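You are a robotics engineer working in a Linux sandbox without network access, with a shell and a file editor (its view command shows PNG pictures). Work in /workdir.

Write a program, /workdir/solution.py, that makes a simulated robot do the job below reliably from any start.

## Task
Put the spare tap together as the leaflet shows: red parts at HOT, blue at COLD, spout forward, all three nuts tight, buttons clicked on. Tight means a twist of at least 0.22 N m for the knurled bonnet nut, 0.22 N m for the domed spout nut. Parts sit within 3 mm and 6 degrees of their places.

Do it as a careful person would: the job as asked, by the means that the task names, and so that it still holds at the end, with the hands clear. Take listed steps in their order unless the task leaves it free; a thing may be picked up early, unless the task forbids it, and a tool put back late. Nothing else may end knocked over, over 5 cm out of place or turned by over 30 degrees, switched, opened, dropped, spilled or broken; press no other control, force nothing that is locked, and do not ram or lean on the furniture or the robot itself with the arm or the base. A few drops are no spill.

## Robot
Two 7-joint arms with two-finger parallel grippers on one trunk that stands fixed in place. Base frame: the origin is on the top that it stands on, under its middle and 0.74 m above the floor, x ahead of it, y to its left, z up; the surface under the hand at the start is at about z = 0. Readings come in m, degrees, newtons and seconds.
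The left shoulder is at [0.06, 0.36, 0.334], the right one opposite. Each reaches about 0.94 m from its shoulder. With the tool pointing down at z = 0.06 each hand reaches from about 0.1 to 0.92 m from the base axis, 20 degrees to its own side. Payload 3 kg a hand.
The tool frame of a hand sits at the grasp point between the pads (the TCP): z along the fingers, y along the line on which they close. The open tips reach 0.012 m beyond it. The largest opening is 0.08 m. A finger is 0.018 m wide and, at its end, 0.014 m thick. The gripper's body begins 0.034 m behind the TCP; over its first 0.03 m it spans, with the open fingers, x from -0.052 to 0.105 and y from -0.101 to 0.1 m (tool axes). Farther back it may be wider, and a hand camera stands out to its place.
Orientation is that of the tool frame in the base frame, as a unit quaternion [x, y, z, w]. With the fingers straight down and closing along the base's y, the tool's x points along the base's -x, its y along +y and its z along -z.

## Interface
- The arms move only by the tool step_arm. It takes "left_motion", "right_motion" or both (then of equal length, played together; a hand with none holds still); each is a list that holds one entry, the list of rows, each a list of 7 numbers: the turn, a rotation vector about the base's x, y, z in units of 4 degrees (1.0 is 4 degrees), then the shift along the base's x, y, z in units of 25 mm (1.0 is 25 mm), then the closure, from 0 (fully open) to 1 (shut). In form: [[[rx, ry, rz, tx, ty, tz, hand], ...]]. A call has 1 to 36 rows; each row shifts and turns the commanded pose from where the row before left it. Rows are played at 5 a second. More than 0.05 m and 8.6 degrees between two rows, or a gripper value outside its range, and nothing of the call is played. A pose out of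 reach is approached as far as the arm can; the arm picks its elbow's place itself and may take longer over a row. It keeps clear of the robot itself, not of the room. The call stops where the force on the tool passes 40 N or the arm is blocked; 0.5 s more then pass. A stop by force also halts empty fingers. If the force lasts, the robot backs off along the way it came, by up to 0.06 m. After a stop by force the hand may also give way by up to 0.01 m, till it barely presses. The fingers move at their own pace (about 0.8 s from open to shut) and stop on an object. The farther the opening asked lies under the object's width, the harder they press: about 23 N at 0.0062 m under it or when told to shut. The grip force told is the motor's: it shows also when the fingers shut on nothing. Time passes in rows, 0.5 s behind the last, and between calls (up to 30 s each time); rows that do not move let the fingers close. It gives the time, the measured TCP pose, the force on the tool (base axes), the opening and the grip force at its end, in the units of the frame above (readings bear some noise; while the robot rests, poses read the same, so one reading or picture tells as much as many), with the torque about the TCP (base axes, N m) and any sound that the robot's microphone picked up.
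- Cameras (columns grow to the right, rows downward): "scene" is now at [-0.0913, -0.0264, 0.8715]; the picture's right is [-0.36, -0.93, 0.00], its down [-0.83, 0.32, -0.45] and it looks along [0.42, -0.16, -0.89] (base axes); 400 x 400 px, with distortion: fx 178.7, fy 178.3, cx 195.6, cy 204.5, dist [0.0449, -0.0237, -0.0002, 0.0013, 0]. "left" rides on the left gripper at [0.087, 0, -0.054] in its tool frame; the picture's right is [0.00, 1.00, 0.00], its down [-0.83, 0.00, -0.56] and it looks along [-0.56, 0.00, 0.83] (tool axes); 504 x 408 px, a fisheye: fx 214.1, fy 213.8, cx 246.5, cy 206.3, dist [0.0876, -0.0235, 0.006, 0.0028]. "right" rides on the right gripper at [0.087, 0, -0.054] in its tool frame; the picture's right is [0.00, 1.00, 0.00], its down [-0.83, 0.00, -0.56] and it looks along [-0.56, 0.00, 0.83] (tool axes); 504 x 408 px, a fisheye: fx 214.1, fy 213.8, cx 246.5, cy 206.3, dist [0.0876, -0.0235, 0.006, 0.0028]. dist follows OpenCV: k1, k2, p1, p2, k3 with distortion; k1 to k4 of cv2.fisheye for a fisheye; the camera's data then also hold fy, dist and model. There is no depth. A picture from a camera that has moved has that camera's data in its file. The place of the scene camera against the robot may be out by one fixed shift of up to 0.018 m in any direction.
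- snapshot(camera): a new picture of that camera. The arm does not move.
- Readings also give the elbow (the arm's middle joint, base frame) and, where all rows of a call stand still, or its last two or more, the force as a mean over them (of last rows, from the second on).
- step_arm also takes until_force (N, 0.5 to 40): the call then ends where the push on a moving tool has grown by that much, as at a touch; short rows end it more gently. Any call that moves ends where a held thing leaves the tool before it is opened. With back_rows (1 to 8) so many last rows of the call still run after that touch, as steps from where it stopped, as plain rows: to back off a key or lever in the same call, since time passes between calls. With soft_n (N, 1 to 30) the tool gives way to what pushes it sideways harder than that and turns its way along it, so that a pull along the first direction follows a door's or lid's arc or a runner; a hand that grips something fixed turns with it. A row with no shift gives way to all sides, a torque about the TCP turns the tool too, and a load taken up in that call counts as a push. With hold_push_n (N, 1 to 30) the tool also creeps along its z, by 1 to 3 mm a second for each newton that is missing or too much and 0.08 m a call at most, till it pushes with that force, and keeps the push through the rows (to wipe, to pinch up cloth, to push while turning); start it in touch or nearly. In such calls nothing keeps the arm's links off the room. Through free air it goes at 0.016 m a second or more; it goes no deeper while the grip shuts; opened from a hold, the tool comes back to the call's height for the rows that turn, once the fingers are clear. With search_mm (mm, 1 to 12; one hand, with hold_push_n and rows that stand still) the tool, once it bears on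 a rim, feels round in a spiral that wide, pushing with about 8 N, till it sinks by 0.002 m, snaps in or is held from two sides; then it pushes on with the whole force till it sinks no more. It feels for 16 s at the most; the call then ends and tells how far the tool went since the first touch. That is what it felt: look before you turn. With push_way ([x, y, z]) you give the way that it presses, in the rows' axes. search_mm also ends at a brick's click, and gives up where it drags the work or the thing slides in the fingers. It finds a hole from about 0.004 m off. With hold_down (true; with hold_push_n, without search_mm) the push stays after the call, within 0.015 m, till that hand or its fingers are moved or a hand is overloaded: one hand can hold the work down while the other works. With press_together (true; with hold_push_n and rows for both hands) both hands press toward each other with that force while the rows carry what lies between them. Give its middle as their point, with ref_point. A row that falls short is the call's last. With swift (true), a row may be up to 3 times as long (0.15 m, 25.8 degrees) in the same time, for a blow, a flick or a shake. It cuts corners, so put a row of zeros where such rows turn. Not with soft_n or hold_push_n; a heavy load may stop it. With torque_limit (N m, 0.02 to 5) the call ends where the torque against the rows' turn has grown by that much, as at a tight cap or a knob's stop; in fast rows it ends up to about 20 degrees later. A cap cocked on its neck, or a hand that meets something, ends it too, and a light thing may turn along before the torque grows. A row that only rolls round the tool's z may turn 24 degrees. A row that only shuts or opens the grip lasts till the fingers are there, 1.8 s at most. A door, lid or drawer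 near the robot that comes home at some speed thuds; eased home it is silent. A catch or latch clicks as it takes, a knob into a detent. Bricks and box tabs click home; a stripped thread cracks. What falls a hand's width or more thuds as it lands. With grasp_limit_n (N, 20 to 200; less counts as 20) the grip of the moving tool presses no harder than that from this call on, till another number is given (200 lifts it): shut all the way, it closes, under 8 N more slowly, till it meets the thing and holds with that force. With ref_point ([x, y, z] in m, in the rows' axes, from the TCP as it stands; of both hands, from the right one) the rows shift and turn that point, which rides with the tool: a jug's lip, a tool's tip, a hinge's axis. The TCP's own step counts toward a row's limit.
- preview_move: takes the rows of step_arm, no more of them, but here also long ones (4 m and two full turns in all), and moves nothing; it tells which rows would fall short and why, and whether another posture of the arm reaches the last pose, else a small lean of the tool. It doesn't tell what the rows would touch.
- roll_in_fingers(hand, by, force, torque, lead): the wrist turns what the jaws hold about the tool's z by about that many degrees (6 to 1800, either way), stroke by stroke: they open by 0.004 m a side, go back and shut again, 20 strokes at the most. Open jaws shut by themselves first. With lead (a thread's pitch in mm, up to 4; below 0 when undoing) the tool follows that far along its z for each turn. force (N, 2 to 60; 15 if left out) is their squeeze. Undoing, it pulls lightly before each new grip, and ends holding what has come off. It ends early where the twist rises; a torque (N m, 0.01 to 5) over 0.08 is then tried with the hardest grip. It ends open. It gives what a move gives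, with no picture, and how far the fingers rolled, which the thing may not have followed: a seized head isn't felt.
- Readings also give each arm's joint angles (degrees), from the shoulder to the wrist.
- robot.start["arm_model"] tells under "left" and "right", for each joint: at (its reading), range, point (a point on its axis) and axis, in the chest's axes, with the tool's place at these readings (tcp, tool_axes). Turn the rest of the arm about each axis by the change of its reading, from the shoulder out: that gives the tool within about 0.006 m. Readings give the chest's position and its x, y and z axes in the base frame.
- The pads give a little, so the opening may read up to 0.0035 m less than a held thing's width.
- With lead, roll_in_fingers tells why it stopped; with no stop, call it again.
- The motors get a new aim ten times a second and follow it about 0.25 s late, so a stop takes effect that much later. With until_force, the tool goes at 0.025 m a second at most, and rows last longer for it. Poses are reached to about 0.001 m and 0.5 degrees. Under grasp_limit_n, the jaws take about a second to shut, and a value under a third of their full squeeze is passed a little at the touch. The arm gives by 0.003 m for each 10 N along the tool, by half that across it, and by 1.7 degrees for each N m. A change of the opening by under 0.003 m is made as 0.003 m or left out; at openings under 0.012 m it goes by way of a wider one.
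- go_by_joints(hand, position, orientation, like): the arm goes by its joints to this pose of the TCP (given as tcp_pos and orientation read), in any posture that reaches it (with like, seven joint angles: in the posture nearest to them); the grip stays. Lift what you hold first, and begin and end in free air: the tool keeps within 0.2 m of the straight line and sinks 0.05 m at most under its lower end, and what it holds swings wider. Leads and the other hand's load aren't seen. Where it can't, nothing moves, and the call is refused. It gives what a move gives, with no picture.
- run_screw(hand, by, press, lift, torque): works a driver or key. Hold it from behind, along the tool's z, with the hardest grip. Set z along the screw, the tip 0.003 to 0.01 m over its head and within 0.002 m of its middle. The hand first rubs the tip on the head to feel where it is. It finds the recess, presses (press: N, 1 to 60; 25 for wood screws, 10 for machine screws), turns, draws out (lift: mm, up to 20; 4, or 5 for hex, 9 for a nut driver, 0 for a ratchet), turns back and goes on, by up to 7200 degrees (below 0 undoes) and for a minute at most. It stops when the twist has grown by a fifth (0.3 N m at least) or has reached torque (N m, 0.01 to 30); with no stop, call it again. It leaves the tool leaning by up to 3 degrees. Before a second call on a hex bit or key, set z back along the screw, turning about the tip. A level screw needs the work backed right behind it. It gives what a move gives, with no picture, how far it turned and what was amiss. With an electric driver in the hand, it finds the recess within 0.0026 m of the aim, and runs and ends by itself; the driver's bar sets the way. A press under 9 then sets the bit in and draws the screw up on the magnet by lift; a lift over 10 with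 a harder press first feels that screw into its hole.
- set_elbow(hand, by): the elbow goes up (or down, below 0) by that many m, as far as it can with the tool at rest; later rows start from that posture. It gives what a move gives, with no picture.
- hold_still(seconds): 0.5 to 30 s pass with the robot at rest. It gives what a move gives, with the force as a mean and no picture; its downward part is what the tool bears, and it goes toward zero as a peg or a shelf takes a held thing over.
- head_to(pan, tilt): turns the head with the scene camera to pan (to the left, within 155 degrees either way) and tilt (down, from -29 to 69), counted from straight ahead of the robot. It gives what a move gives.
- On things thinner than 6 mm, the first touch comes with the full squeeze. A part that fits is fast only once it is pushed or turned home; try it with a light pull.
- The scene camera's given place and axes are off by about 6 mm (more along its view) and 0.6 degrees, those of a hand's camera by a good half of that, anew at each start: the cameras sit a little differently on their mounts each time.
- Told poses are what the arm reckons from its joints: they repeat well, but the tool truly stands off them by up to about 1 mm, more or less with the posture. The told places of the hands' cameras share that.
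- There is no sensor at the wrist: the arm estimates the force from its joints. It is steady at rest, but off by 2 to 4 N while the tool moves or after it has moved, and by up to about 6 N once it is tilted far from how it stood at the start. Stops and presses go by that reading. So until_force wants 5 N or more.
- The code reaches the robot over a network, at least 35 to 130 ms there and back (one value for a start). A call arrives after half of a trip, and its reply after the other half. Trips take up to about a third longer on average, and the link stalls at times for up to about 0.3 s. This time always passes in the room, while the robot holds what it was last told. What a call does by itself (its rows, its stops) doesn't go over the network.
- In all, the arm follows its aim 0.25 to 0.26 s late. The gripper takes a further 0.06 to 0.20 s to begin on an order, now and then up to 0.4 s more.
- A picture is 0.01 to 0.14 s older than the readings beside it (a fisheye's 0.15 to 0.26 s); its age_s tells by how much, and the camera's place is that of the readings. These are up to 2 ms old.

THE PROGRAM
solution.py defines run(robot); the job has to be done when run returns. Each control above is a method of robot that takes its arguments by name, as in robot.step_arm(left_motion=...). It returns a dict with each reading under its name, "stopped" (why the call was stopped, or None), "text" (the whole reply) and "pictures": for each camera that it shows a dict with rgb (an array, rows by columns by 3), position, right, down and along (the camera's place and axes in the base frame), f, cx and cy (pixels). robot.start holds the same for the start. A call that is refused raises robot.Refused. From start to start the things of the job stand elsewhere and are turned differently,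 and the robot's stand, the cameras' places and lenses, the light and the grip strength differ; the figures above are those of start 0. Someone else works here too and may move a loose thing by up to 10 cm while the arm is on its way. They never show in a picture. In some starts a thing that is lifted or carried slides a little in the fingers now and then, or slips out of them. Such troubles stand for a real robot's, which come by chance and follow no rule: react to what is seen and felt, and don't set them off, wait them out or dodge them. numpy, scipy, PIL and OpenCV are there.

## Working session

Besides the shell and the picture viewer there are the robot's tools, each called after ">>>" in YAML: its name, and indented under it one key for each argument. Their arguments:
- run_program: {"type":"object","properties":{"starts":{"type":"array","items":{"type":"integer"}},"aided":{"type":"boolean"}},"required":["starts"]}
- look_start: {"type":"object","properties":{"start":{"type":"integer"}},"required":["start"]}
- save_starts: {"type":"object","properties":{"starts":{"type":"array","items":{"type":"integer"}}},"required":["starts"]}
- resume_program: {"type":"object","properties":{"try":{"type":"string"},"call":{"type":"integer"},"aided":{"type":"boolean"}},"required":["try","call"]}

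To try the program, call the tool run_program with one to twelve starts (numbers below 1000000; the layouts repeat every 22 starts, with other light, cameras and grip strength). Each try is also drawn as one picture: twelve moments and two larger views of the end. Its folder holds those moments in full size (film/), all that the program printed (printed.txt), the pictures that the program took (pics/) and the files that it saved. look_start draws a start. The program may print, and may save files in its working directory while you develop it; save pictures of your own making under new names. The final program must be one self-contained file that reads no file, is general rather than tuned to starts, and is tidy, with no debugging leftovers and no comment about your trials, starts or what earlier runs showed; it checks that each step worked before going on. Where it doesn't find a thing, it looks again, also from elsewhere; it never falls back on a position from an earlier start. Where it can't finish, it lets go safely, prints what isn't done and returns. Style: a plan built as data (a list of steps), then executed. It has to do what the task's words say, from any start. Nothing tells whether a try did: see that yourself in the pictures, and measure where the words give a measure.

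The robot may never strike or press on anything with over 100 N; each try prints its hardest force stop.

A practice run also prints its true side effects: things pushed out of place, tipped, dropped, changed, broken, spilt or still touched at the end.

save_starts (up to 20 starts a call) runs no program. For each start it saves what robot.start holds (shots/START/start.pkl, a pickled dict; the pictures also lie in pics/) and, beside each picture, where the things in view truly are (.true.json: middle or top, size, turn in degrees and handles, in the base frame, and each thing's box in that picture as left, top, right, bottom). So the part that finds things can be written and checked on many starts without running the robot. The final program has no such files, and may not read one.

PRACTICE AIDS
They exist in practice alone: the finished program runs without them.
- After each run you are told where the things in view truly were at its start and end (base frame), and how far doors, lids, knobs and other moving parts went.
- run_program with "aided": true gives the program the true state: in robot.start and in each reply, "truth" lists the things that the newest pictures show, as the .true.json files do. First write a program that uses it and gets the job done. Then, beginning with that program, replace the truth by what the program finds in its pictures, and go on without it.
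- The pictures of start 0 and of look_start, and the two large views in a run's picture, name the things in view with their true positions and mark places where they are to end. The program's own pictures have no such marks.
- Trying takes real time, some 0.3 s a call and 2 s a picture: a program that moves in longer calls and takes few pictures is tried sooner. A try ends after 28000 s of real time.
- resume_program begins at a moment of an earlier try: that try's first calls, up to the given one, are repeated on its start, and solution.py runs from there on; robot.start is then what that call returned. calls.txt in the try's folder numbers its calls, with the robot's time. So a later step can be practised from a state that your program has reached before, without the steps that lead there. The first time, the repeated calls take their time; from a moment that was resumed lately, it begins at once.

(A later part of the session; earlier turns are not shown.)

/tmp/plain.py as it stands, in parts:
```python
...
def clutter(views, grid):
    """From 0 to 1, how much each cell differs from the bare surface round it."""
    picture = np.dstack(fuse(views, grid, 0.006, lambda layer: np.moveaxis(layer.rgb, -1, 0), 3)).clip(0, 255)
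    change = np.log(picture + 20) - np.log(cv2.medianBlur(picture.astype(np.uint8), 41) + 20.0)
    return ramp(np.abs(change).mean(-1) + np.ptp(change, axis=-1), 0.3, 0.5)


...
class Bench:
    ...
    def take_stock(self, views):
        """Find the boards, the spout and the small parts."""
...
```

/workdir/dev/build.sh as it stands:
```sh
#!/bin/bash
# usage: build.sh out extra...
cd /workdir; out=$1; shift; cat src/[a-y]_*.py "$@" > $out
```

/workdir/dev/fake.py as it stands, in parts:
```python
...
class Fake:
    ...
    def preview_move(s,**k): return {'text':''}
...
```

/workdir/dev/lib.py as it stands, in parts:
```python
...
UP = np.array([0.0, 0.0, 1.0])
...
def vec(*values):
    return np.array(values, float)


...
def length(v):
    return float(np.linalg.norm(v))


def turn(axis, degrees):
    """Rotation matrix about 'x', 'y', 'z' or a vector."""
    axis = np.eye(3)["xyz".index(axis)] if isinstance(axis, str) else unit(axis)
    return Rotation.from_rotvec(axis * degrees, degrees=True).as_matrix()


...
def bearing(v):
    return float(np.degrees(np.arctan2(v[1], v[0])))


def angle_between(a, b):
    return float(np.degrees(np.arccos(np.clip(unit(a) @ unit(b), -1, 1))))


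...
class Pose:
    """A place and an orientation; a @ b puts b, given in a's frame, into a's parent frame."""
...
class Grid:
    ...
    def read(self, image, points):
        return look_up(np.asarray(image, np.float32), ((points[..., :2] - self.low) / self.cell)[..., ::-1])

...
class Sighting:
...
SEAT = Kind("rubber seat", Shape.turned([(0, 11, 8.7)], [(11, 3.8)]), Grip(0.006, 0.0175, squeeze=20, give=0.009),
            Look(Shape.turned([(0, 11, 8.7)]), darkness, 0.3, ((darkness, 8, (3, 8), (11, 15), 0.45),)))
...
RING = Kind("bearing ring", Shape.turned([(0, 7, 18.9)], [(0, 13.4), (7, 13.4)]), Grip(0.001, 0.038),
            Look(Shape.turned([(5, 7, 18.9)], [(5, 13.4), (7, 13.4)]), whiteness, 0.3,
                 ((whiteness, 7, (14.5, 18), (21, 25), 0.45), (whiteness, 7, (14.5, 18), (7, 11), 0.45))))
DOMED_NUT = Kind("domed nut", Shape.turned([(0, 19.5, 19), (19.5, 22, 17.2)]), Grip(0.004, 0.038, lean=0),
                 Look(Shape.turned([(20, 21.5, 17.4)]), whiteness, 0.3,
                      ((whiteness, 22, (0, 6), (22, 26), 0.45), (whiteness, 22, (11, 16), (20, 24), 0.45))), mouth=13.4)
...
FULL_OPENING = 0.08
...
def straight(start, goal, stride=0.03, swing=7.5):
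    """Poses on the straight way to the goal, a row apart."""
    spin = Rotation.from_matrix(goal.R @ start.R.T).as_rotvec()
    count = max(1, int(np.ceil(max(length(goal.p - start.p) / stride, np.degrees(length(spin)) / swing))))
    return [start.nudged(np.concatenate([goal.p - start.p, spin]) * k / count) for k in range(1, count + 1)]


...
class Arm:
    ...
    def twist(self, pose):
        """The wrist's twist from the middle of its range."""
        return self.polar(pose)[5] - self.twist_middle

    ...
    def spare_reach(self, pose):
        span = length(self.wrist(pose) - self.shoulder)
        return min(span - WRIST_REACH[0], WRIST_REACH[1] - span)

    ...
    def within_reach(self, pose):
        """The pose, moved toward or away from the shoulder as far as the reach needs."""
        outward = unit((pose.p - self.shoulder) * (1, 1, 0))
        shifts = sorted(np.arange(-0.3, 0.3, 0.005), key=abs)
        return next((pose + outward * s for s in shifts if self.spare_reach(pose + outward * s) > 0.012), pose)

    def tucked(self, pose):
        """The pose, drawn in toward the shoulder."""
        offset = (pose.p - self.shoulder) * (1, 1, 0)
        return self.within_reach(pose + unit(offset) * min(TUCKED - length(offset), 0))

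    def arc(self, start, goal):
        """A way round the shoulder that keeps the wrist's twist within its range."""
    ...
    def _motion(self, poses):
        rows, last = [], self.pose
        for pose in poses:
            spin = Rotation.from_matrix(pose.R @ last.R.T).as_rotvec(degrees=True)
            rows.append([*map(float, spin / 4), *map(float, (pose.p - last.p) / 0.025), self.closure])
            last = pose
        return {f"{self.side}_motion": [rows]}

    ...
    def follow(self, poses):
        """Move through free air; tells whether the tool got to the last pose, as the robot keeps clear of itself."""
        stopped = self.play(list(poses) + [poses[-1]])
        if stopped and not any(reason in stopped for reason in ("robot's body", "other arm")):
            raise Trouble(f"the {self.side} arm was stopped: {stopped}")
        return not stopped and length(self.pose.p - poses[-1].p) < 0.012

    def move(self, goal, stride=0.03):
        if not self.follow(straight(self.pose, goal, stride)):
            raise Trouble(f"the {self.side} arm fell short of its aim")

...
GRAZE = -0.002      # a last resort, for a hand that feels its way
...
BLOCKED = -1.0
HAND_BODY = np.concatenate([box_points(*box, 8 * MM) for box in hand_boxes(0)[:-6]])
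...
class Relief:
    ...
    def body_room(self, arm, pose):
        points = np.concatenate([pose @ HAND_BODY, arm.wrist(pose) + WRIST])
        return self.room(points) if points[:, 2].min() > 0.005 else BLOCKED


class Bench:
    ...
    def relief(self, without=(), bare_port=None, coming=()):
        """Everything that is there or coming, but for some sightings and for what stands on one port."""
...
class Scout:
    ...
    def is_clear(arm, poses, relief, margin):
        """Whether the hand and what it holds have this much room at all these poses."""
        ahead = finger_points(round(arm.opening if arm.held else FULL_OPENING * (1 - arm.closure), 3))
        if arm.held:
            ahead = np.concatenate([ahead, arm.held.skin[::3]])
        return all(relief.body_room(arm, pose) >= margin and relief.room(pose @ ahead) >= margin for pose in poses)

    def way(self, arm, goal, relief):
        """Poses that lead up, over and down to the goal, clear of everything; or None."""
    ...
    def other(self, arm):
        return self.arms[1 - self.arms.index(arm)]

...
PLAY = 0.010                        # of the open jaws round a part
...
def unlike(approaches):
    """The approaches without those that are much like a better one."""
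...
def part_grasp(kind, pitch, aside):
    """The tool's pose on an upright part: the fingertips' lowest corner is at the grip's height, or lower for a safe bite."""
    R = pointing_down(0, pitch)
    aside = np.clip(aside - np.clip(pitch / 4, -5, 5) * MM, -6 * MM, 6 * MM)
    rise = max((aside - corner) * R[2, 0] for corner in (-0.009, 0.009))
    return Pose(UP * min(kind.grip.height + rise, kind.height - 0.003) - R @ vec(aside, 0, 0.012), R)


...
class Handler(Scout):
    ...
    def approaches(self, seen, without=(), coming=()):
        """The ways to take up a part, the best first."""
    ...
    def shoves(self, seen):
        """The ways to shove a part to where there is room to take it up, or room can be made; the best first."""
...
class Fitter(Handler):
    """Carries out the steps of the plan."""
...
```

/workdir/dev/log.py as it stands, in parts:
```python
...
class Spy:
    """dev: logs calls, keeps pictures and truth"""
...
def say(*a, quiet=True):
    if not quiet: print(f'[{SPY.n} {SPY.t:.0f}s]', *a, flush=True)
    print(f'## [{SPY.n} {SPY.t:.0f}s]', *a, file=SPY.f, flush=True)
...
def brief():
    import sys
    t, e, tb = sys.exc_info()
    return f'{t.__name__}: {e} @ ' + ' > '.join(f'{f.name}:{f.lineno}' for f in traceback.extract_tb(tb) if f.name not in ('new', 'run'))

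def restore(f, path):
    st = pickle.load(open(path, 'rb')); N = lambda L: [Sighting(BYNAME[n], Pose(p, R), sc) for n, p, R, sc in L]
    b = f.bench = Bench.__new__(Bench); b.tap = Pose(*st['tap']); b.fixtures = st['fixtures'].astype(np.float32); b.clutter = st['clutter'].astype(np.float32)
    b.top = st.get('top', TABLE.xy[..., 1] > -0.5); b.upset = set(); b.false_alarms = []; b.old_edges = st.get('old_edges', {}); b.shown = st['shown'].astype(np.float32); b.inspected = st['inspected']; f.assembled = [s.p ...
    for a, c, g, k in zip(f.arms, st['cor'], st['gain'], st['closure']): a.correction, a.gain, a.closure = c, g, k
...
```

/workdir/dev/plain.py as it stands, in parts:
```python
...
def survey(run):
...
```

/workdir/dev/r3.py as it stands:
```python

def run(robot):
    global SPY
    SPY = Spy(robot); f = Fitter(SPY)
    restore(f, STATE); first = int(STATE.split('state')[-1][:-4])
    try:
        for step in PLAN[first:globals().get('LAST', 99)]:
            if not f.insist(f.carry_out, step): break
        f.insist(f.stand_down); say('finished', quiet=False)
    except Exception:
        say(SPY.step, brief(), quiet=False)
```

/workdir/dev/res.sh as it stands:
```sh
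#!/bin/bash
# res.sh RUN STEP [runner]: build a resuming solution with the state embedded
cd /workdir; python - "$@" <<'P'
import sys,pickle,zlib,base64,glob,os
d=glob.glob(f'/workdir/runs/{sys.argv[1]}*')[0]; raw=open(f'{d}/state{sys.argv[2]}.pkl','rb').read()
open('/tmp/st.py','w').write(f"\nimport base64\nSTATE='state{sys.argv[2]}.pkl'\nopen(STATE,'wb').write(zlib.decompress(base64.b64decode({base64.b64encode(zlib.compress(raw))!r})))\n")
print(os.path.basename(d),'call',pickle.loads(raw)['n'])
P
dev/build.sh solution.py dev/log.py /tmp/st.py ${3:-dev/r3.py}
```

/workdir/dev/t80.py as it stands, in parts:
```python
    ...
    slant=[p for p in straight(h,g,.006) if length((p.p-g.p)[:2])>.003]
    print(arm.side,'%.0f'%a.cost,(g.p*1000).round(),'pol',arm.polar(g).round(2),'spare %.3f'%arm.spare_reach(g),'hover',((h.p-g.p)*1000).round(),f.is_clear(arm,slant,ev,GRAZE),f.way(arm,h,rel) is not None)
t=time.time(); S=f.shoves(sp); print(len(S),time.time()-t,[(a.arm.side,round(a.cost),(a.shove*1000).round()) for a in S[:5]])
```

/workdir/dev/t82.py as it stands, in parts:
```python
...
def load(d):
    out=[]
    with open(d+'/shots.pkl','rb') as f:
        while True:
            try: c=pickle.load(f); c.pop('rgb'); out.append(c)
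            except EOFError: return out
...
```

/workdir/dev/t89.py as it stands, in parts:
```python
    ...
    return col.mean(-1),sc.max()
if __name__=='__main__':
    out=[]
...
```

View /workdir/runs/067_start178/film.png

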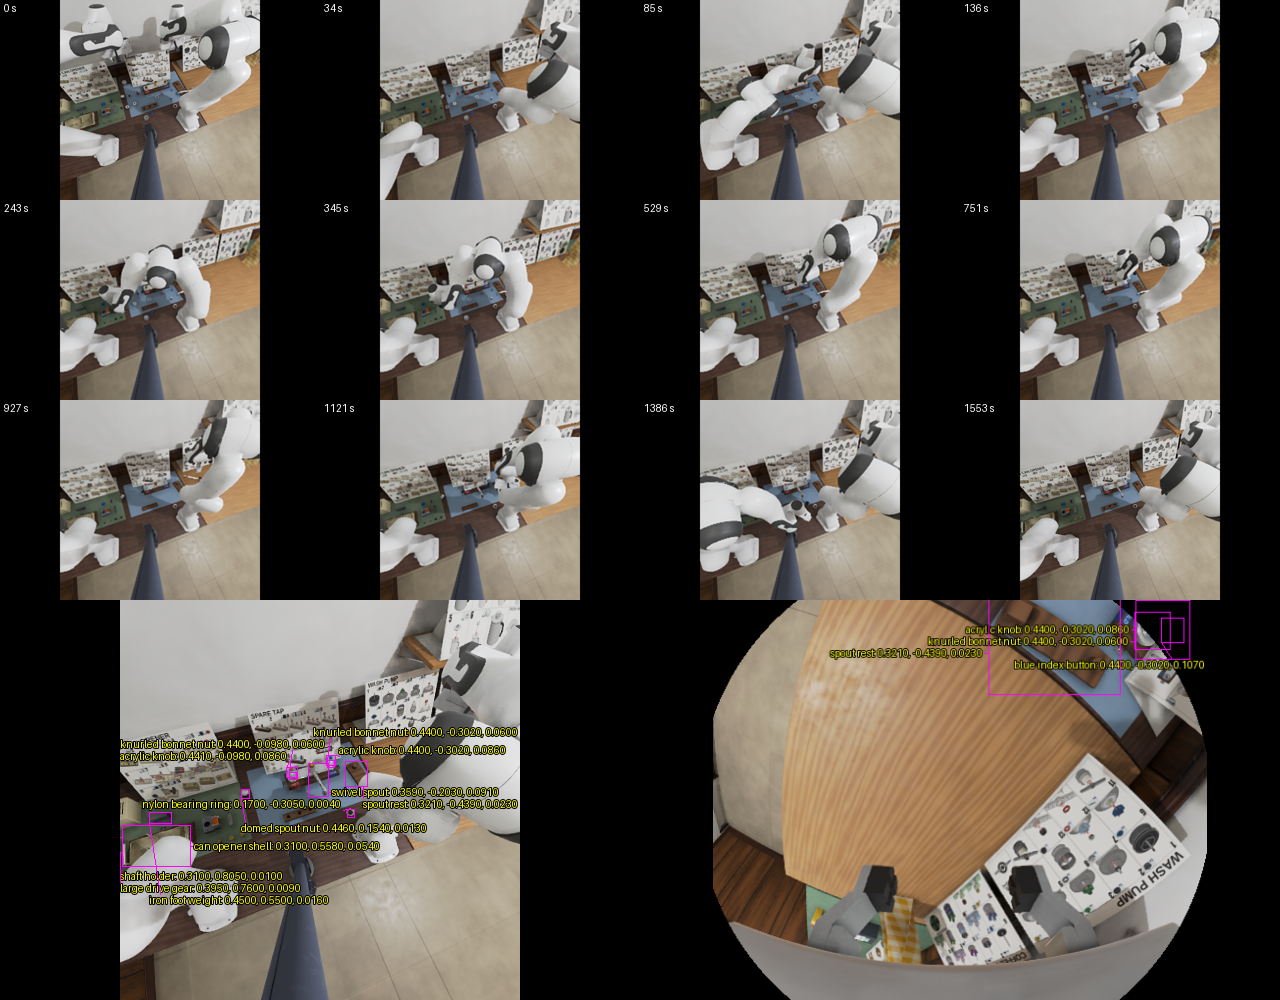

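```bash
cd /workdir; cat src/h_bench.py src/c_tz_room.py
```

```text
# ---------------------------------------------------------------- what is where

TAP_BODY = ((-47, -136, 0), (47, 136, 30)), ((-31, -130, 0), (31, 130, 50)), ((-12, -160, 0), (12, 160, 8))
# From the tap: the wall, the shelf on its right and the next job on its left.
SURROUNDINGS = ((284, -700, 0), (400, 800, 900)), ((45, -700, 0), (284, -530, 900)), ((-220, 620, 0), (284, 800, 130))
ROBOT_POST = ((-120, -33, 0), (83, 33, 110)), ((-40, -40, 0), (26, 40, 900))
ROBOT_FOOT = Shape.turned([(0, 50, 57)])
ARM_FLANGE = (((-100, -98, 0), (25, 98, 22)),)
ARM_BASE = Shape.turned([(0, 140, 76), (140, 420, 64)])
LEVELS = (0.0, 0.0135, DECK)        # that a part may fall on: the table, the boards and the tap
GRAZE = -0.002      # a last resort, for a hand that feels its way
MARGINS = (GRAZE, 0.0, 0.002, 0.005, 0.010)
BLOCKED = -1.0
HAND_BODY = np.concatenate([box_points(*box, 8 * MM) for box in hand_boxes(0)[:-6]])
WRIST = 0.062 * unit(box_points((-1, -1, -1), (1, 1, 1), 0.25))


def block_tops(frame, boxes):
    return frame @ np.concatenate([box_points(vec(*low[:2], high[2]) * MM, vec(*high) * MM, 1.4 * MM)
                                   for low, high in boxes])


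def stamped(heights, *clouds):
    heights = heights.astype(np.float32)
    for points in clouds:
        np.maximum.at(heights, TABLE.cells(points), points[:, 2])
    return heights


@functools.lru_cache(maxsize=64)
def finger_points(opening):
    return np.concatenate([box_points(*box, 4 * MM) for box in hand_boxes(opening)[-6:]])


def hands_gap(one, other):
    """The room between two hands at these poses, with their jaws half open."""
    boxes = hand_boxes(0.048)
    points = other.local(one @ np.concatenate([HAND_BODY, finger_points(0.048)]))
    points = points[points[:, 2] > -0.13, None]
    return float(np.linalg.norm(np.maximum(boxes[:, 0] - points, points - boxes[:, 1]).clip(0), axis=-1).min(initial=1.0))


class Relief:
    """A height map of what the hands have to keep clear of."""

    def __init__(self, heights):
        heights = cv2.morphologyEx(heights, cv2.MORPH_CLOSE, disc(1))
        self.grown = {}
        for margin in MARGINS:
            grown = (cv2.dilate if margin > 0 else cv2.erode)(heights, disc(round(abs(margin) / TABLE.cell)))
            self.grown[margin] = np.where(grown > 0, grown + margin, -MM)

    def room(self, points):
        """The widest of the margins by which these points stay clear, or BLOCKED."""
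        cells, heights = np.ravel_multi_index(TABLE.cells(points), TABLE.shape), points[:, 2]
        return next((margin for margin in MARGINS[::-1] if (heights > self.grown[margin].take(cells)).all()), BLOCKED)

    def body_room(self, arm, pose):
        points = np.concatenate([pose @ HAND_BODY, arm.wrist(pose) + WRIST])
        return self.room(points) if points[:, 2].min() > 0.005 else BLOCKED


class Bench:
    """What is known about the table: the fixed things, the loose parts and what is on the tap."""

    def __init__(self, tap, arms, views):
        self.tap = tap
        self.loose, self.fitted = [], []
        self.inspected = []     # places that were looked at from close by
        self.shown = np.zeros(TABLE.shape, np.float32)      # the worth of the best view of each cell
        bases = [Pose(arm.shoulder * (1, 1, 0)) for arm in arms]
        robot = [block_tops(Pose(np.zeros(3)), ROBOT_POST), ROBOT_FOOT.skin,
                 *(block_tops(base, ARM_FLANGE) for base in bases), *(base @ ARM_BASE.skin for base in bases)]
        self.fixtures = stamped(np.zeros(TABLE.shape), block_tops(tap, TAP_BODY), *robot)
        self.fixtures = stamped(np.maximum(self.fixtures, leaflet_heights(views, TABLE, TABLE.xy[..., 0] < tap.p[0] + 0.045)),
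                                block_tops(Pose(tap.p), SURROUNDINGS))
        self.clutter = np.zeros(TABLE.shape)
        self.upset = set()      # the kinds of which a part may have tumbled
        self.false_alarms = []  # things that look like a tumbled part and are none
        self.old_edges = {}     # by level, those of everything but the tap's parts
        self.top = np.zeros(TABLE.shape, bool)      # where the table is known to be, as things stand round it

    def take_stock(self, views):
        """Find the boards, the spout and the small parts."""
        self.screen(views)
        for boxes in (CARTRIDGE_HOLDER, SPOUT_REST):
            frame = find_board(views, TABLE, boxes, self.covered(TABLE))
            if frame:
                self.fixtures = stamped(self.fixtures, block_tops(frame, boxes))
            if frame and boxes is CARTRIDGE_HOLDER:
                self.false_alarms += [Sighting(SEAT, frame @ Pose(vec(x, 0, 0))) for x in HOLDER_HOLES]
        self.note_spout(views, TABLE)
        self.note_parts(views, TABLE)
        parts = self.covered(TABLE, *(seen.skin for seen in self.loose if seen.score > LIKELY)) & ~self.covered(TABLE)
        round_the_parts = cv2.dilate(cv2.morphologyEx(np.uint8(parts), cv2.MORPH_CLOSE, disc(8)), disc(2))
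        self.clutter = clutter(views, TABLE) * (round_the_parts == 0)
        self.old_edges = {foot: cv2.dilate(edginess(views, TABLE, foot), disc(2)) * ~parts for foot in LEVELS}
        standing = [seen.pose.p for seen in self.loose if seen.score > SURE and seen.kind not in (SEAT, SPOUT)]
        standing = np.concatenate([np.stack(TABLE.cells(np.reshape(standing, (-1, 3))), 1),
                                   np.argwhere((self.fixtures > 0) & (TABLE.xy[..., 0] < self.tap.p[0] + 0.05))])
        hull = cv2.convexHull(standing[:, ::-1].astype(np.int32))
        self.top = cv2.dilate(cv2.fillConvexPoly(np.zeros(TABLE.shape, np.uint8), hull, 1), disc(15)) > 0

    def screen(self, views):
        """Tell the views which cells of the table the fixed things hide from them."""
        heights = stamped(self.fixtures, self.tap @ TAP_BRASS.skin, *(seen.skin for seen in self.fitted))
        points = TABLE.at_height(0.014)
        for view in views:
            rays = points[1::3, 1::3] + np.multiply.outer(np.linspace(0.1, 1, 24) ** 2, view.pose.p - points[1::3, 1::3])
            in_sight = (rays[..., 2] > heights[TABLE.cells(rays)]).all(0)
            view.in_sight = cv2.resize(np.uint8(in_sight), TABLE.shape[::-1], interpolation=cv2.INTER_NEAREST) > 0
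            self.shown = np.maximum(self.shown, np.float32(view.worth(points) * view.shows(points)))

    def blind_spot(self):
        """The open place round the tap that the pictures have shown worst."""
        x, y = np.moveaxis(TABLE.xy - self.tap.p[:2], -1, 0)
        unknown = (np.hypot(x, y) < 0.47) & (x < 0.2) & (y > -0.3) & (TABLE.xy[..., 0] > 0.04)
        unknown &= cv2.dilate(self.fixtures, disc(5)) == 0
        for place in self.inspected:
            unknown &= np.linalg.norm(TABLE.xy - place[:2], axis=-1) > 0.07
        worth = cv2.blur(np.minimum(cv2.dilate(self.shown, disc(4)), 6), (21, 21))
        return vec(*TABLE.xy.reshape(-1, 2)[np.where(unknown, worth, np.inf).argmin()], 0)

    def covered(self, grid, *more):
        """The cells of a grid that fixed things, and these clouds of points, cover."""
        return cv2.dilate(stamped(self.fixtures, *more), disc(2))[TABLE.cells(grid.xy)] > 0

    def was_inspected(self, seen):
        return any(length((seen.middle - place)[:2]) < 0.05 for place in self.inspected)

    def believed(self):
        """The sightings but for those doubtful ones that had a close look or may be a piece of the spout."""
        def in_the_spout(seen):
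            return any(SPOUT_SHAPE.distance(other.pose.local(seen.core)).min() < 0
                       for other in self.loose if other.kind is SPOUT)
        return [seen for seen in self.loose if seen.score > SURE or seen.kind is SPOUT
                or not in_the_spout(seen) and (seen.score > LIKELY or not (seen.examined and self.was_inspected(seen)))]

    def sightings(self, kind):
        """Those that may be a part of this kind, the likeliest first; the tap's own parts lie near it."""
        found = [(seen.score * ramp(length(seen.middle - self.tap.p), 0.72, 0.42), seen)
                 for seen in self.believed() if seen.kind is kind]
        return [seen for odds, seen in sorted(found, key=lambda pair: -pair[0]) if odds > 0.9 * FAINT]

    def note_spout(self, views, grid, last=None):
        seen = views and find_spout(views, grid, self.fixtures, last)
        if seen:
            self.loose = [other for other in self.loose if other.kind is not SPOUT] + [seen]

    def strays(self, views, grid):
        """The parts of upset kinds that these views show on the table, on a board or on the tap's deck."""
        cells, found = TABLE.cells(grid.xy), []
        known = [seen.skin for seen in (*self.loose, *self.fitted) if seen.score > SURE or seen.kind is SPOUT]
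        free = cv2.dilate(stamped(np.zeros(TABLE.shape), self.tap @ TAP_BRASS.skin, *known), disc(3)) == 0
        for foot, edges in self.old_edges.items() if self.upset else ():
            level = free & (abs(self.fixtures - foot) < 0.005)
            news = (edginess(views, grid, foot) - edges[cells]).clip(0) * level[cells]
            found += [seen for kind in self.upset for seen in sight_strays(views, kind, grid, foot, news)]
        return [seen for seen in found if not self.is_false_alarm(seen)]

    def is_false_alarm(self, seen):
        return any(other.kind is seen.kind and seen.score < max(CERTAIN, other.score)
                   and length((other.middle - seen.middle)[:2]) < 0.012 for other in self.false_alarms)

    def note_parts(self, views, grid):
        """Add what these views show to what is known."""
        spout = [seen.skin for seen in self.sightings(SPOUT)]
        for seen in self.strays(views, grid) + sight_parts(views, grid, self.covered(grid, *spout)):
            rivals = [other for other in self.loose if other.kind is not SPOUT and overlap(seen, other)]
            if all(seen.score > other.score for other in rivals):
                seen.examined = seen.kind not in self.upset
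                self.loose = [other for other in self.loose if other not in rivals] + [seen]

    def forget(self, seen):
        self.loose = [other for other in self.loose if other is not seen]

    def relief(self, without=(), bare_port=None, coming=()):
        """Everything that is there or coming, but for some sightings and for what stands on one port."""
        clouds = [seen.skin for seen in self.believed() if seen not in without]
        for points in (self.tap @ TAP_BRASS.skin, *(seen.skin for seen in (*self.fitted, *coming) if seen not in without)):
            if bare_port:
                points = points[np.linalg.norm((points - self.tap @ PORTS[bare_port])[:, :2], axis=1) > 0.026]
            clouds.append(points)
        return Relief(stamped(self.fixtures, *clouds))


# ---------------------------------------------------------------- the things that stand about

SPOUT_REST = ((-113, -36, 0), (113, 36, 14)), ((-102, -16, 14), (-64, 16, 46)), ((64, -16, 14), (102, 16, 46))
CARTRIDGE_HOLDER = (((-80, -20, 0), (80, 20, 13)),)
HOLDER_HOLES = (-0.055, 0.0, 0.055)
LEAFLET_SLOPE, LEAFLET_HEIGHT = 2.0, 0.27


def wood(rgb):
    r, g, b = np.moveaxis(rgb, -1, 0) + 6
    return ramp(r / b, 1.15, 1.5) * ramp(r / g, 1.05, 1.2)


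def paper(rgb):
    r, g, b = np.moveaxis(rgb, -1, 0) + 6
    return ramp(b / r, 1.3, 1.17) * ramp(g / r, 0.84, 0.9) * ramp(g / r, 1.17, 1.1)


def find_board(views, grid, boxes, known):
    """The frame of a wooden board, whose first box is its plate, or None."""
    half = vec(*boxes[0][1]) * MM
    brown, *edge = fuse(views, grid, half[2], lambda layer: [wood(layer.rgb), *layer.edge], 3)
    best = 0.15, None
    for yaw in range(0, 180, 3):
        turned, (cos, sin) = Turned(grid, yaw), turn("z", 2 * yaw)[:2, 0]
        facing, plate = turned.of(np.float32(edge[0] * cos + edge[1] * sin)), turned.of(brown * ~known)
        sides = [-turned.strip(facing, (half[0], 0.002), (0, side * half[1])).clip(-1, 0) for side in (1, -1)]
        ends = sum(turned.strip(facing, (0.002, half[1]), (side * half[0], 0)) for side in (1, -1)).clip(0, 2) / 2
        inside, share = turned.strip(plate, half[:2]), np.prod(half[:2] / (half[:2] + 0.01))
        round_it = (turned.strip(plate, half[:2] + 0.01) - share * inside) / (1 - share)
        score = turned.back(np.float32(np.cbrt(sides[0] * sides[1] * ends) * inside ** 2 * (1.2 - round_it)))
        if score.max() > best[0]:
            best = score.max(), Pose(vec(*grid.xy.reshape(-1, 2)[score.argmax()], 0), turn("z", yaw))
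    return best[1]


def leaflet_heights(views, grid, known):
    """Heights of the leaflets: sheets that lean back from a straight white edge on the table."""
    def cells(span):
        return round(span / grid.cell)
    tone, white = fuse(views, grid, 0.0, lambda layer: [whiteness(layer.rgb) - 4, paper(layer.rgb)], 2)
    rise = np.roll(tone, -cells(0.004), 0) - np.roll(tone, cells(0.004), 0)
    edge = (rise > 0.18) & (np.roll(white, -cells(0.004), 0) > 0.75)
    edge = ndimage.binary_opening(ndimage.maximum_filter(edge, (3, 1)), np.ones((1, cells(0.05))))
    sheet = ndimage.uniform_filter(white, (cells(0.1), cells(0.02)))
    foot = edge & (np.roll(sheet, -cells(0.05), 0) > 0.45) & ~known
    feet, count = ndimage.label(ndimage.binary_dilation(foot, np.ones((3, cells(0.04)))))
    heights = np.zeros(grid.shape)
    for label in range(1, count + 1):
        points = grid.xy[foot & (feet == label)]
        slope, offset = stats.siegelslopes(points[:, 0], points[:, 1])
        points = points[np.abs(points[:, 0] - offset - slope * points[:, 1]) < 0.005]
        slope, offset = np.polyfit(points[:, 1], points[:, 0], 1)
        back, along = unit(vec(1, -slope)), unit(vec(slope, 1))
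        beside = np.maximum((points @ along).min() - grid.xy @ along, grid.xy @ along - (points @ along).max())
        behind = (grid.xy - (offset, 0)) @ back + 0.002
        heights = np.maximum(heights, (beside < 0.002) * np.clip(behind * LEAFLET_SLOPE, 0, LEAFLET_HEIGHT))
    return heights


def clutter(views, grid):
    """From 0 to 1, how much each cell differs from the bare surface round it."""
    picture = np.dstack(fuse(views, grid, 0.006, lambda layer: np.moveaxis(layer.rgb, -1, 0), 3)).clip(0, 255)
    change = np.log(picture + 20) - np.log(cv2.medianBlur(picture.astype(np.uint8), 41) + 20.0)
    return ramp(np.abs(change).mean(-1) + np.ptp(change, axis=-1), 0.3, 0.5)
```

```bash
cd /workdir/dev; export OMP_NUM_THREADS=1 OPENBLAS_NUM_THREADS=1; cat > t95.py <<'E'
from plain import *
import sys,time
class R:
    start=pickle.load(open('/workdir/shots/0/start.pkl','rb'))
for run in ('067_start178','064_start154'):
    P,V,b,views,cor,gain=survey(run)
    b.take_stock(views)
    print([(s.kind.name,(s.pose.p[:2]*1000).round(),round(s.score,2)) for s in b.loose])
    N = lambda L: [(x.kind.name, x.pose.p, x.pose.R, x.score) for x in L]
    os.makedirs(f'../runs/{run}',exist_ok=True)
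    pickle.dump(dict(n=0, tap=(b.tap.p, b.tap.R), fixtures=b.fixtures.astype(np.float16), clutter=b.clutter.astype(np.float16), top=b.top, old_edges=b.old_edges, shown=b.shown.astype(np.float16), inspected=b.inspected, loose=N(b.loose), fitted=N(b.fitted), cor=[cor['left'],cor['right']], gain=[gain['left'],gain['right']], closure=[0,0], worker=1), open(f'../runs/{run}/state0.pkl','wb'))
E
time python t95.py; awk '{print $1,$2,$4}' ../runs/067_start178/calls.txt | awk '{if($3!=p){if(p)printf "%s x%d (%s @%s); ",p,n,f,t; n=0; f=$1; t=$2} p=$3; n++} END{print p,n}' | tail -c 3300 | head -c 1600; ls ../runs/067_start178/pics | sort -n | tail -44 | grep png | tr '\n' ' '; tail -3 ../runs/067_start178/calls.txt
```

```text
[('spout', array([ 266., -558.]), 0.93), ('bearing ring', array([ 171., -306.]), 0.95), ('bonnet nut', array([319., 137.]), 0.94), ('domed nut', array([447., 155.]), 0.94), ('bearing ring', array([ 324., -171.]), 0.93), ('rubber seat', array([435.,  90.]), 0.91), ('knob', array([151.,  -5.]), 0.91), ('rubber seat', array([330., 193.]), 0.89), ('bonnet nut', array([328.,  61.]), 0.89), ('knob', array([608., 101.]), 0.87), ('red cartridge', array([428.,   3.]), 0.86), ('red button', array([ 343., -233.]), 0.85), ('diverter', array([ 255., -302.]), 0.83), ('blue button', array([ 352., -347.]), 0.71), ('blue cartridge', array([174., -68.]), 0.63), ('diverter', array([242., 362.]), 0.26), ('diverter', array([241., 207.]), 0.23)]
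[('spout', array([ 237., -549.]), 0.85), ('bonnet nut', array([138.,  42.]), 0.92), ('bearing ring', array([ 274., -253.]), 0.9), ('bearing ring', array([ 333., -320.]), 0.9), ('rubber seat', array([ 202., -262.]), 0.9), ('bonnet nut', array([391.,  73.]), 0.88), ('knob', array([ 337., -110.]), 0.88), ('rubber seat', array([482., -48.]), 0.88), ('domed nut', array([508., 100.]), 0.87), ('red button', array([ 346., -222.]), 0.85), ('knob', array([473.,   9.]), 0.84), ('blue cartridge', array([215., -57.]), 0.8), ('diverter', array([310.,  28.]), 0.8), ('blue button', array([ 284., -309.]), 0.77), ('red cartridge', array([294., 118.]), 0.64), ('rubber seat', array([ 543., -564.]), 0.32)]
set_elbow x2 (692 @1010.9); step_arm x1 (694 @1012.5); snapshot x1 (695 @1012.6); preview_move x1 (696 @1041.1); step_arm x1 (697 @1046.7); preview_move x1 (698 @1046.8); step_arm x2 (699 @1048.0); preview_move x4 (701 @1075.6); step_arm x2 (705 @1077.3); preview_move x1 (707 @1078.7); step_arm x2 (708 @1084.7); snapshot x1 (710 @1085.5); preview_move x1 (711 @1085.7); step_arm x2 (712 @1090.2); snapshot x1 (714 @1091.1); preview_move x1 (715 @1121.1); step_arm x1 (716 @1125.1); preview_move x3 (717 @1125.2); step_arm x2 (720 @1126.6); preview_move x1 (722 @1152.7); step_arm x2 (723 @1154.1); preview_move x3 (725 @1182.6); step_arm x2 (728 @1184.1); preview_move x1 (730 @1210.1); step_arm x2 (731 @1211.5); preview_move x1 (733 @1212.9); step_arm x3 (734 @1220.7); snapshot x1 (737 @1223.2); preview_move x1 (738 @1224.0); step_arm x2 (739 @1231.2); snapshot x1 (741 @1232.0); preview_move x1 (742 @1232.5); step_arm x2 (743 @1239.5); snapshot x1 (745 @1240.3); preview_move x1 (746 @1240.4); step_arm x2 (747 @1242.0); snapshot x1 (749 @1242.8); step_arm x2 (750 @1244.7); preview_move x1 (752 @1245.7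); step_arm x1 (753 @1253.6); set_elbow x1 (754 @1255.1); step_arm x6 (755 @1256.0); snapshot x1 (761 @1263.4); step_arm x1 (762 @1265.3); set_elbow x2 (763 @1266.4); step_arm x1 (765 @1268.5); snapshot x1 (766 @1268.5); step_arm x1 (767 @1271.9); set_elbow x1 (768 @1273.1); step_arm x1 (769 @1273.8); snapshot x1 (770 @1273.9); step_arm x2 (771 @1276.3); snapshot x1 (773 @1277.2); step_arm x3 (774 @1278.4); set_elbow x1 (777 @1292.3); step_arm x1 (778 @1293.1); snapshot x1 (779 @1293.768_right.png 793_right.png 797_right.png 801_right.png 805_right.png 818_left.png 823_left.png 827_left.png 830_left.png 836_right.png 839_right.png 842_right.png 846_right.png 849_right.png 855_right.png 860_right.png 866_right.png 875_left.png 905_right.png 909_right.png 913_right.png 924_left.png 877 1551.7 s step_arm
878 1552.6 s set_elbow
879 1553.4 s set_elbow
real	0m39.893s
user	0m41.400s
sys	0m1.020s
```

```bash
cd /workdir/dev; export OMP_NUM_THREADS=1 OPENBLAS_NUM_THREADS=1; cat > t96.py <<'E'
from lib import *
import pickle,glob,time,sys
exec(open('log.py').read()[open('log.py').read().index('def restore'):])
class R:
    start=pickle.load(open('/workdir/shots/0/start.pkl','rb'))
def mk(run,kind,xy,nfit):
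    f=Fitter(R); restore(f,f'../runs/{run}/state0.pkl'); b=f.bench
    for a in f.arms: a.pose=a.parking
    b.fitted=f.assembled[:nfit]
    if nfit>5: b.loose=[s for s in b.loose if s.kind is DOMED_NUT]
    else: b.loose=[s for s in b.loose if s.kind is not kind]
    seen=Sighting(kind,Pose(vec(*xy,0)),0.9); b.loose.append(seen)
    return f,seen
def show(f,seen,A,n=14):
    b=f.bench; relief,ev=b.relief(without=[seen]),b.relief()
    for ap in itertools.islice(unlike(A),n):
        arm=ap.arm; arm.closure=1-max(seen.kind.grip.width+PLAY,ap.opening)/FULL_OPENING
        hover,goal=ap.hover(seen),ap.goal(seen)
        slant=[p for p in straight(hover,goal,0.006) if length((p.p-goal.p)[:2])>0.003]
        print(' ',arm.side,'c%.1f'%ap.cost,'z-dir %.0f lean %.0f'%(bearing(goal.R[:,2]),angle_between(-goal.R[:,2],UP)),'x-dir %.0f'%bearing(goal.R[:,0]),'tw %.0f'%arm.twist(goal),'spare %.3f'%arm.spare_reach(goal),'room',relief.body_room(arm,goal),'hov',((hover.p-goal.p)*1000).round(),'slant',f.is_clear(arm,slant,ev,GRAZE),'way',bool(f.way(arm,hover,relief)), '' if ap.shove is None else (ap.shove*1000).round())
if __name__=='__main__':
  for a in (('067_start178',RING,(0.171,-0.306),13),('064_start154',SEAT,(0.126,-0.269),1)):
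    f,seen=mk(*a); t=time.time(); A=f.approaches(seen); print(a[0],len(A),time.time()-t); show(f,seen,A)
    t=time.time(); A=f.shoves(seen); print('shoves',len(A),time.time()-t); show(f,seen,A)
E
time python t96.py; sed -n '670,700p' ../runs/067_start178/calls.txt | tr '\n' ';'; grep -n "hand_boxes" -A22 ../src/b_view.py | head -50
```

```text
067_start178 16 8.521263599395752
  right c28.2 z-dir 160 lean 45 x-dir 160 tw -92 spare 0.007 room 0.01 hov [27. 14. 40.] slant False way False 
  left c30.4 z-dir 160 lean 45 x-dir 160 tw 105 spare 0.020 room 0.01 hov [ 0. -0. 40.] slant True way True 
  left c37.2 z-dir 180 lean 22 x-dir -0 tw -55 spare 0.109 room 0.01 hov [ 0. -0. 40.] slant True way True 
  left c41.6 z-dir -125 lean 22 x-dir 55 tw -1 spare 0.146 room 0.002 hov [ 0. -0. 40.] slant True way True 
shoves 18 19.139662265777588
  left c28.3 z-dir -135 lean 15 x-dir 45 tw -11 spare 0.097 room 0.01 hov [ 0. -0. 40.] slant True way True [49.  0.  0.]
  left c54.5 z-dir 180 lean 35 x-dir 180 tw 125 spare 0.124 room -0.002 hov [ 0. -0. 40.] slant True way True [-37.  64.   0.]
064_start154 4 5.90112566947937
  left c30.2 z-dir -170 lean 50 x-dir -170 tw 139 spare 0.147 room 0.01 hov [ 0. -0. 40.] slant True way True 
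  right c32.0 z-dir -170 lean 50 x-dir -170 tw -92 spare 0.019 room 0.01 hov [ 8. 13. 40.] slant True way True 
  right c33.9 z-dir -80 lean 50 x-dir -80 tw 4 spare 0.018 room 0.01 hov [ 9. 12. 40.] slant True way True 
shoves 16 17.316054582595825
  left c15.7 z-dir -165 lean 45 x-dir -165 tw 144 spare 0.174 room 0.01 hov [ 0. -0. 40.] slant True way True [-19.  71.   0.]
  right c20.1 z-dir -165 lean 45 x-dir -165 tw -91 spare 0.008 room 0.01 hov [12. 22. 40.] slant True way True [-19.  71.   0.]
  right c27.4 z-dir -90 lean 45 x-dir -90 tw -2 spare 0.010 room 0.01 hov [17. 18. 40.] slant True way True [ 71. -19.   0.]
  right c27.6 z-dir -105 lean 45 x-dir -105 tw 3 spare 0.008 room 0.01 hov [22. 11. 40.] slant True way True [-37.  64.   0.]
  right c29.3 z-dir -150 lean 45 x-dir -150 tw -95 spare 0.004 room 0.01 hov [ 5. 30. 40.] slant True way True [74.  0.  0.]
670 978.8 s set_elbow;671 979.6 s step_arm;672 979.6 s snapshot;673 979.8 s preview_move;674 984.0 s step_arm;675 984.8 s set_elbow;676 985.7 s set_elbow;677 986.5 s step_arm;678 986.5 s snapshot;679 989.6 s preview_move;680 993.6 s step_arm;681 996.4 s step_arm;682 997.5 s step_arm;683 998.7 s step_arm;684 999.7 s step_arm;685 1001.5 s step_arm;686 1001.6 s preview_move;687 1004.9 s step_arm;688 1005.7 s step_arm;689 1005.8 s snapshot;690 1005.9 s preview_move;691 1010.0 s step_arm;692 1010.9 s set_elbow;693 1011.8 s set_elbow;694 1012.5 s step_arm;695 1012.6 s snapshot;696 1041.1 s preview_move;697 1046.7 s step_arm;698 1046.8 s preview_move;699 1048.0 s step_arm;700 1049.1 s step_arm;7:def hand_boxes(opening):
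8-    """The hand as boxes in the tool frame: (low corner, high corner)."""
9-    gap = opening / 2 / MM
10-    boxes = [((-23, -103, -70), (23, 103, -34)), ((-32, -103, -108), (32, 103, -60)),
11-             ((-54, -18, -80), (-28, 18, -42)), ((72, -15, -83), (108, 15, -46)),
12-             ((28, -6, -100), (75, 6, -66)), ((-47, -47, -215), (47, 47, -108)),
13-             ((-25, -92, -152), (25, 92, -108))]
14-    for near, far, low, high, half in ((0, 15, -8, 12, 9.5), (4, 21, -18, -6, 10), (10, 27, -34, -16, 11)):
15-        boxes.append(((-half, gap + near, low), (half, gap + far, high)))
16-        boxes.append(((-half, -gap - far, low), (half, -gap - near, high)))
17-    return np.array(boxes, float) * MM
18-
19-
20-def box_points(low, high, spacing):
21-    axes = [np.linspace(a, b, int(np.ceil((b - a) / spacing)) + 1) for a, b in zip(low, high)]
22-    grid = np.stack(np.meshgrid(*axes, indexing="ij"), -1)
23-    skin = np.ones(grid.shape[:3], bool)
24-    skin[1:-1, 1:-1, 1:-1] = False
25-    return grid[skin]
26-
27-
28-def disc(radius):
29-    return cv2.getStructuringElement(cv2.MORPH_ELLIPSE, (2 * radius + 1,) * 2)
--
88:        boxes = hand_boxes(opening)
89-        self.blank(self.tool @ np.concatenate([box_points(*box, 3 * MM) for box in (*boxes[:2], *boxes[-6:])]))
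90-
91-    def blank(self, points):
92-        """Ignore what lies behind these points."""
93-        cover = np.zeros(self.free.shape, np.uint8)
94-        u, v = np.rint(self.project(points)).astype(int).T
95-        inside = (u >= 0) & (u < cover.shape[1]) & (v >= 0) & (v < cover.shape[0])
96-        cover[v[inside], u[inside]] = 1
97-        self.free[cv2.erode(cv2.dilate(cover, disc(8)), disc(5)) > 0] = 0
98-
99-    def colours(self, points):
100-        """The colours at these points, and whether the picture shows them."""
101-        pixels = self.project(points)
102-        return look_up(self.rgb, pixels), look_up(self.free, pixels) > 0.99
103-
104-    def worth(self, points):
105-        """A weight that is high where the view is near and steep."""
106-        sight = self.pose.p - points
107-        return np.maximum(sight[..., 2], 0) ** 3 / np.square(sight).sum(-1) ** 2.5
108-
109-    def shows(self, points):
110-        """Whether the picture shows what stands at these points, where on the table something may hide it."""
real	0m52.391s
user	0m52.215s
sys	0m0.164s
```

```bash
cd /workdir; export OMP_NUM_THREADS=1 OPENBLAS_NUM_THREADS=1; cat > /tmp/l.py <<'E'

def run(robot):
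    global SPY
    SPY = Spy(robot); f = Fitter(SPY)
    restore(f, STATE); b = f.bench; b.loose = []
    out = []
    try:
        for arm in f.arms:
            arm.move(arm.within_reach(arm.pose + UP * max(0.36 - arm.pose.p[2], 0))); arm.move(arm.tucked(arm.pose))
        for arm in f.arms[::-1]:
            arm.follow(arm.arc(arm.pose, arm.parking))
        relief = b.relief()
        for xy in ((0.171, -0.306), (0.126, -0.269)):
            for arm in f.arms:
                for yaw, pitch in itertools.product(range(0, 360, 20), (-22, -10, 0, 15, 30, 42, 54)):
                    pose = Pose(vec(*xy, 0), turn('z', yaw)) @ part_grasp(RING, pitch, 0)
                    room = relief.body_room(arm, pose); gap = np.hypot(*((pose @ HAND_BODY)[:, :2] - (0.06, -0.36)).T).min()
                    if room == BLOCKED or gap < 0.07 or abs(arm.twist(pose)) > 162: continue
                    hov = arm.within_reach(pose + UP * 0.04); top = arm.within_reach(pose + UP * 0.25 + vec(0.05, 0.03, 0))
                    path = arm.arc(arm.pose, top); path = path[::-1][::len(path) // 20 + 1][::-1] + straight(top, hov, 0.04) + straight(hov, pose, 0.02)
                    text = SPY.r.preview_move(**arm._motion(path))['text']
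                    out.append(dict(xy=xy, side=arm.side, yaw=yaw, pitch=pitch, room=room, gap=gap, spare=arm.spare_reach(pose), twist=arm.twist(pose), n=len(path), text=text,
                                    wrist=length(arm.wrist(pose) - f.other(arm).shoulder)))
    except Exception:
        say(brief(), quiet=False)
    pickle.dump(out, open('prev.pkl', 'wb')); print(len(out))
E
dev/res.sh 067_start178 0 /tmp/l.py; head -3 runs/067_start178/calls.txt
```

```text
067_start178 call 0
1 1.0 s step_arm
2 3.3 s step_arm
3 4.5 s step_arm
```

>>> resume_program:
  try: "067_start178"
  call: 1

```text
start 178: the program ran to its end; ended at 15 s after 29 calls; force stops 0; side effects: none; picture: runs/068_start178/film.png
truly, at the start (base frame, m): rubber valve seat middle [0.435, 0.088, 0.006], turned 179.0 degrees; red cartridge middle [0.428, 0.002, 0.03], turned 25.0 degrees; acrylic knob middle [0.152, -0.006, 0.016], turned 55.0 degrees; rubber valve seat middle [0.331, 0.191, 0.006], turned 13.0 degrees; blue cartridge middle [0.174, -0.07, 0.03], turned -30.0 degrees; acrylic knob middle [0.608, 0.101, 0.016], turned -24.0 degrees; spray diverter middle [0.255, -0.301, 0.017], turned 78.0 degrees; nylon bearing ring middle [0.324, -0.172, 0.004], turned -116.0 degrees; nylon bearing ring middle [0.17, -0.305, 0.004], turned 154.0 degrees; swivel spout middle [0.276, -0.472, 0.026], turned 175.0 degrees; knurled bonnet nut middle [0.319, 0.134, 0.008], turned -137.0 degrees; red index button middle [0.344, -0.233, 0.005], turned 114.0 degrees; knurled bonnet nut middle [0.328, 0.059, 0.008], turned 29.0 degrees; blue index button middle [0.351, -0.347, 0.005], turned -154.0 degrees; domed spout nut middle [0.446, 0.154, 0.013], turned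 -159.0 degrees; tap leaflet middle [0.604, -0.191, 0.133], turned -95.0 degrees
truly, at the end (base frame, m): rubber valve seat middle [0.435, 0.088, 0.006], turned 179.0 degrees; red cartridge middle [0.428, 0.002, 0.03], turned 25.0 degrees; acrylic knob middle [0.152, -0.006, 0.016], turned 55.0 degrees; rubber valve seat middle [0.331, 0.191, 0.006], turned 13.0 degrees; blue cartridge middle [0.174, -0.07, 0.03], turned -30.0 degrees; acrylic knob middle [0.608, 0.101, 0.016], turned -24.0 degrees; spray diverter middle [0.255, -0.301, 0.017], turned 78.0 degrees; nylon bearing ring middle [0.324, -0.172, 0.004], turned -116.0 degrees; nylon bearing ring middle [0.17, -0.305, 0.004], turned 154.0 degrees; swivel spout middle [0.276, -0.472, 0.026], turned 175.0 degrees; knurled bonnet nut middle [0.319, 0.134, 0.008], turned -137.0 degrees; red index button middle [0.344, -0.233, 0.005], turned 114.0 degrees; knurled bonnet nut middle [0.328, 0.059, 0.008], turned 29.0 degrees; blue index button middle [0.351, -0.347, 0.005], turned -154.0 degrees; domed spout nut middle [0.446, 0.154, 0.013], turned -159.0 degrees; motor rotor middle [0.31, 0.757, 0.046], turned -90.0 degrees
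23
```

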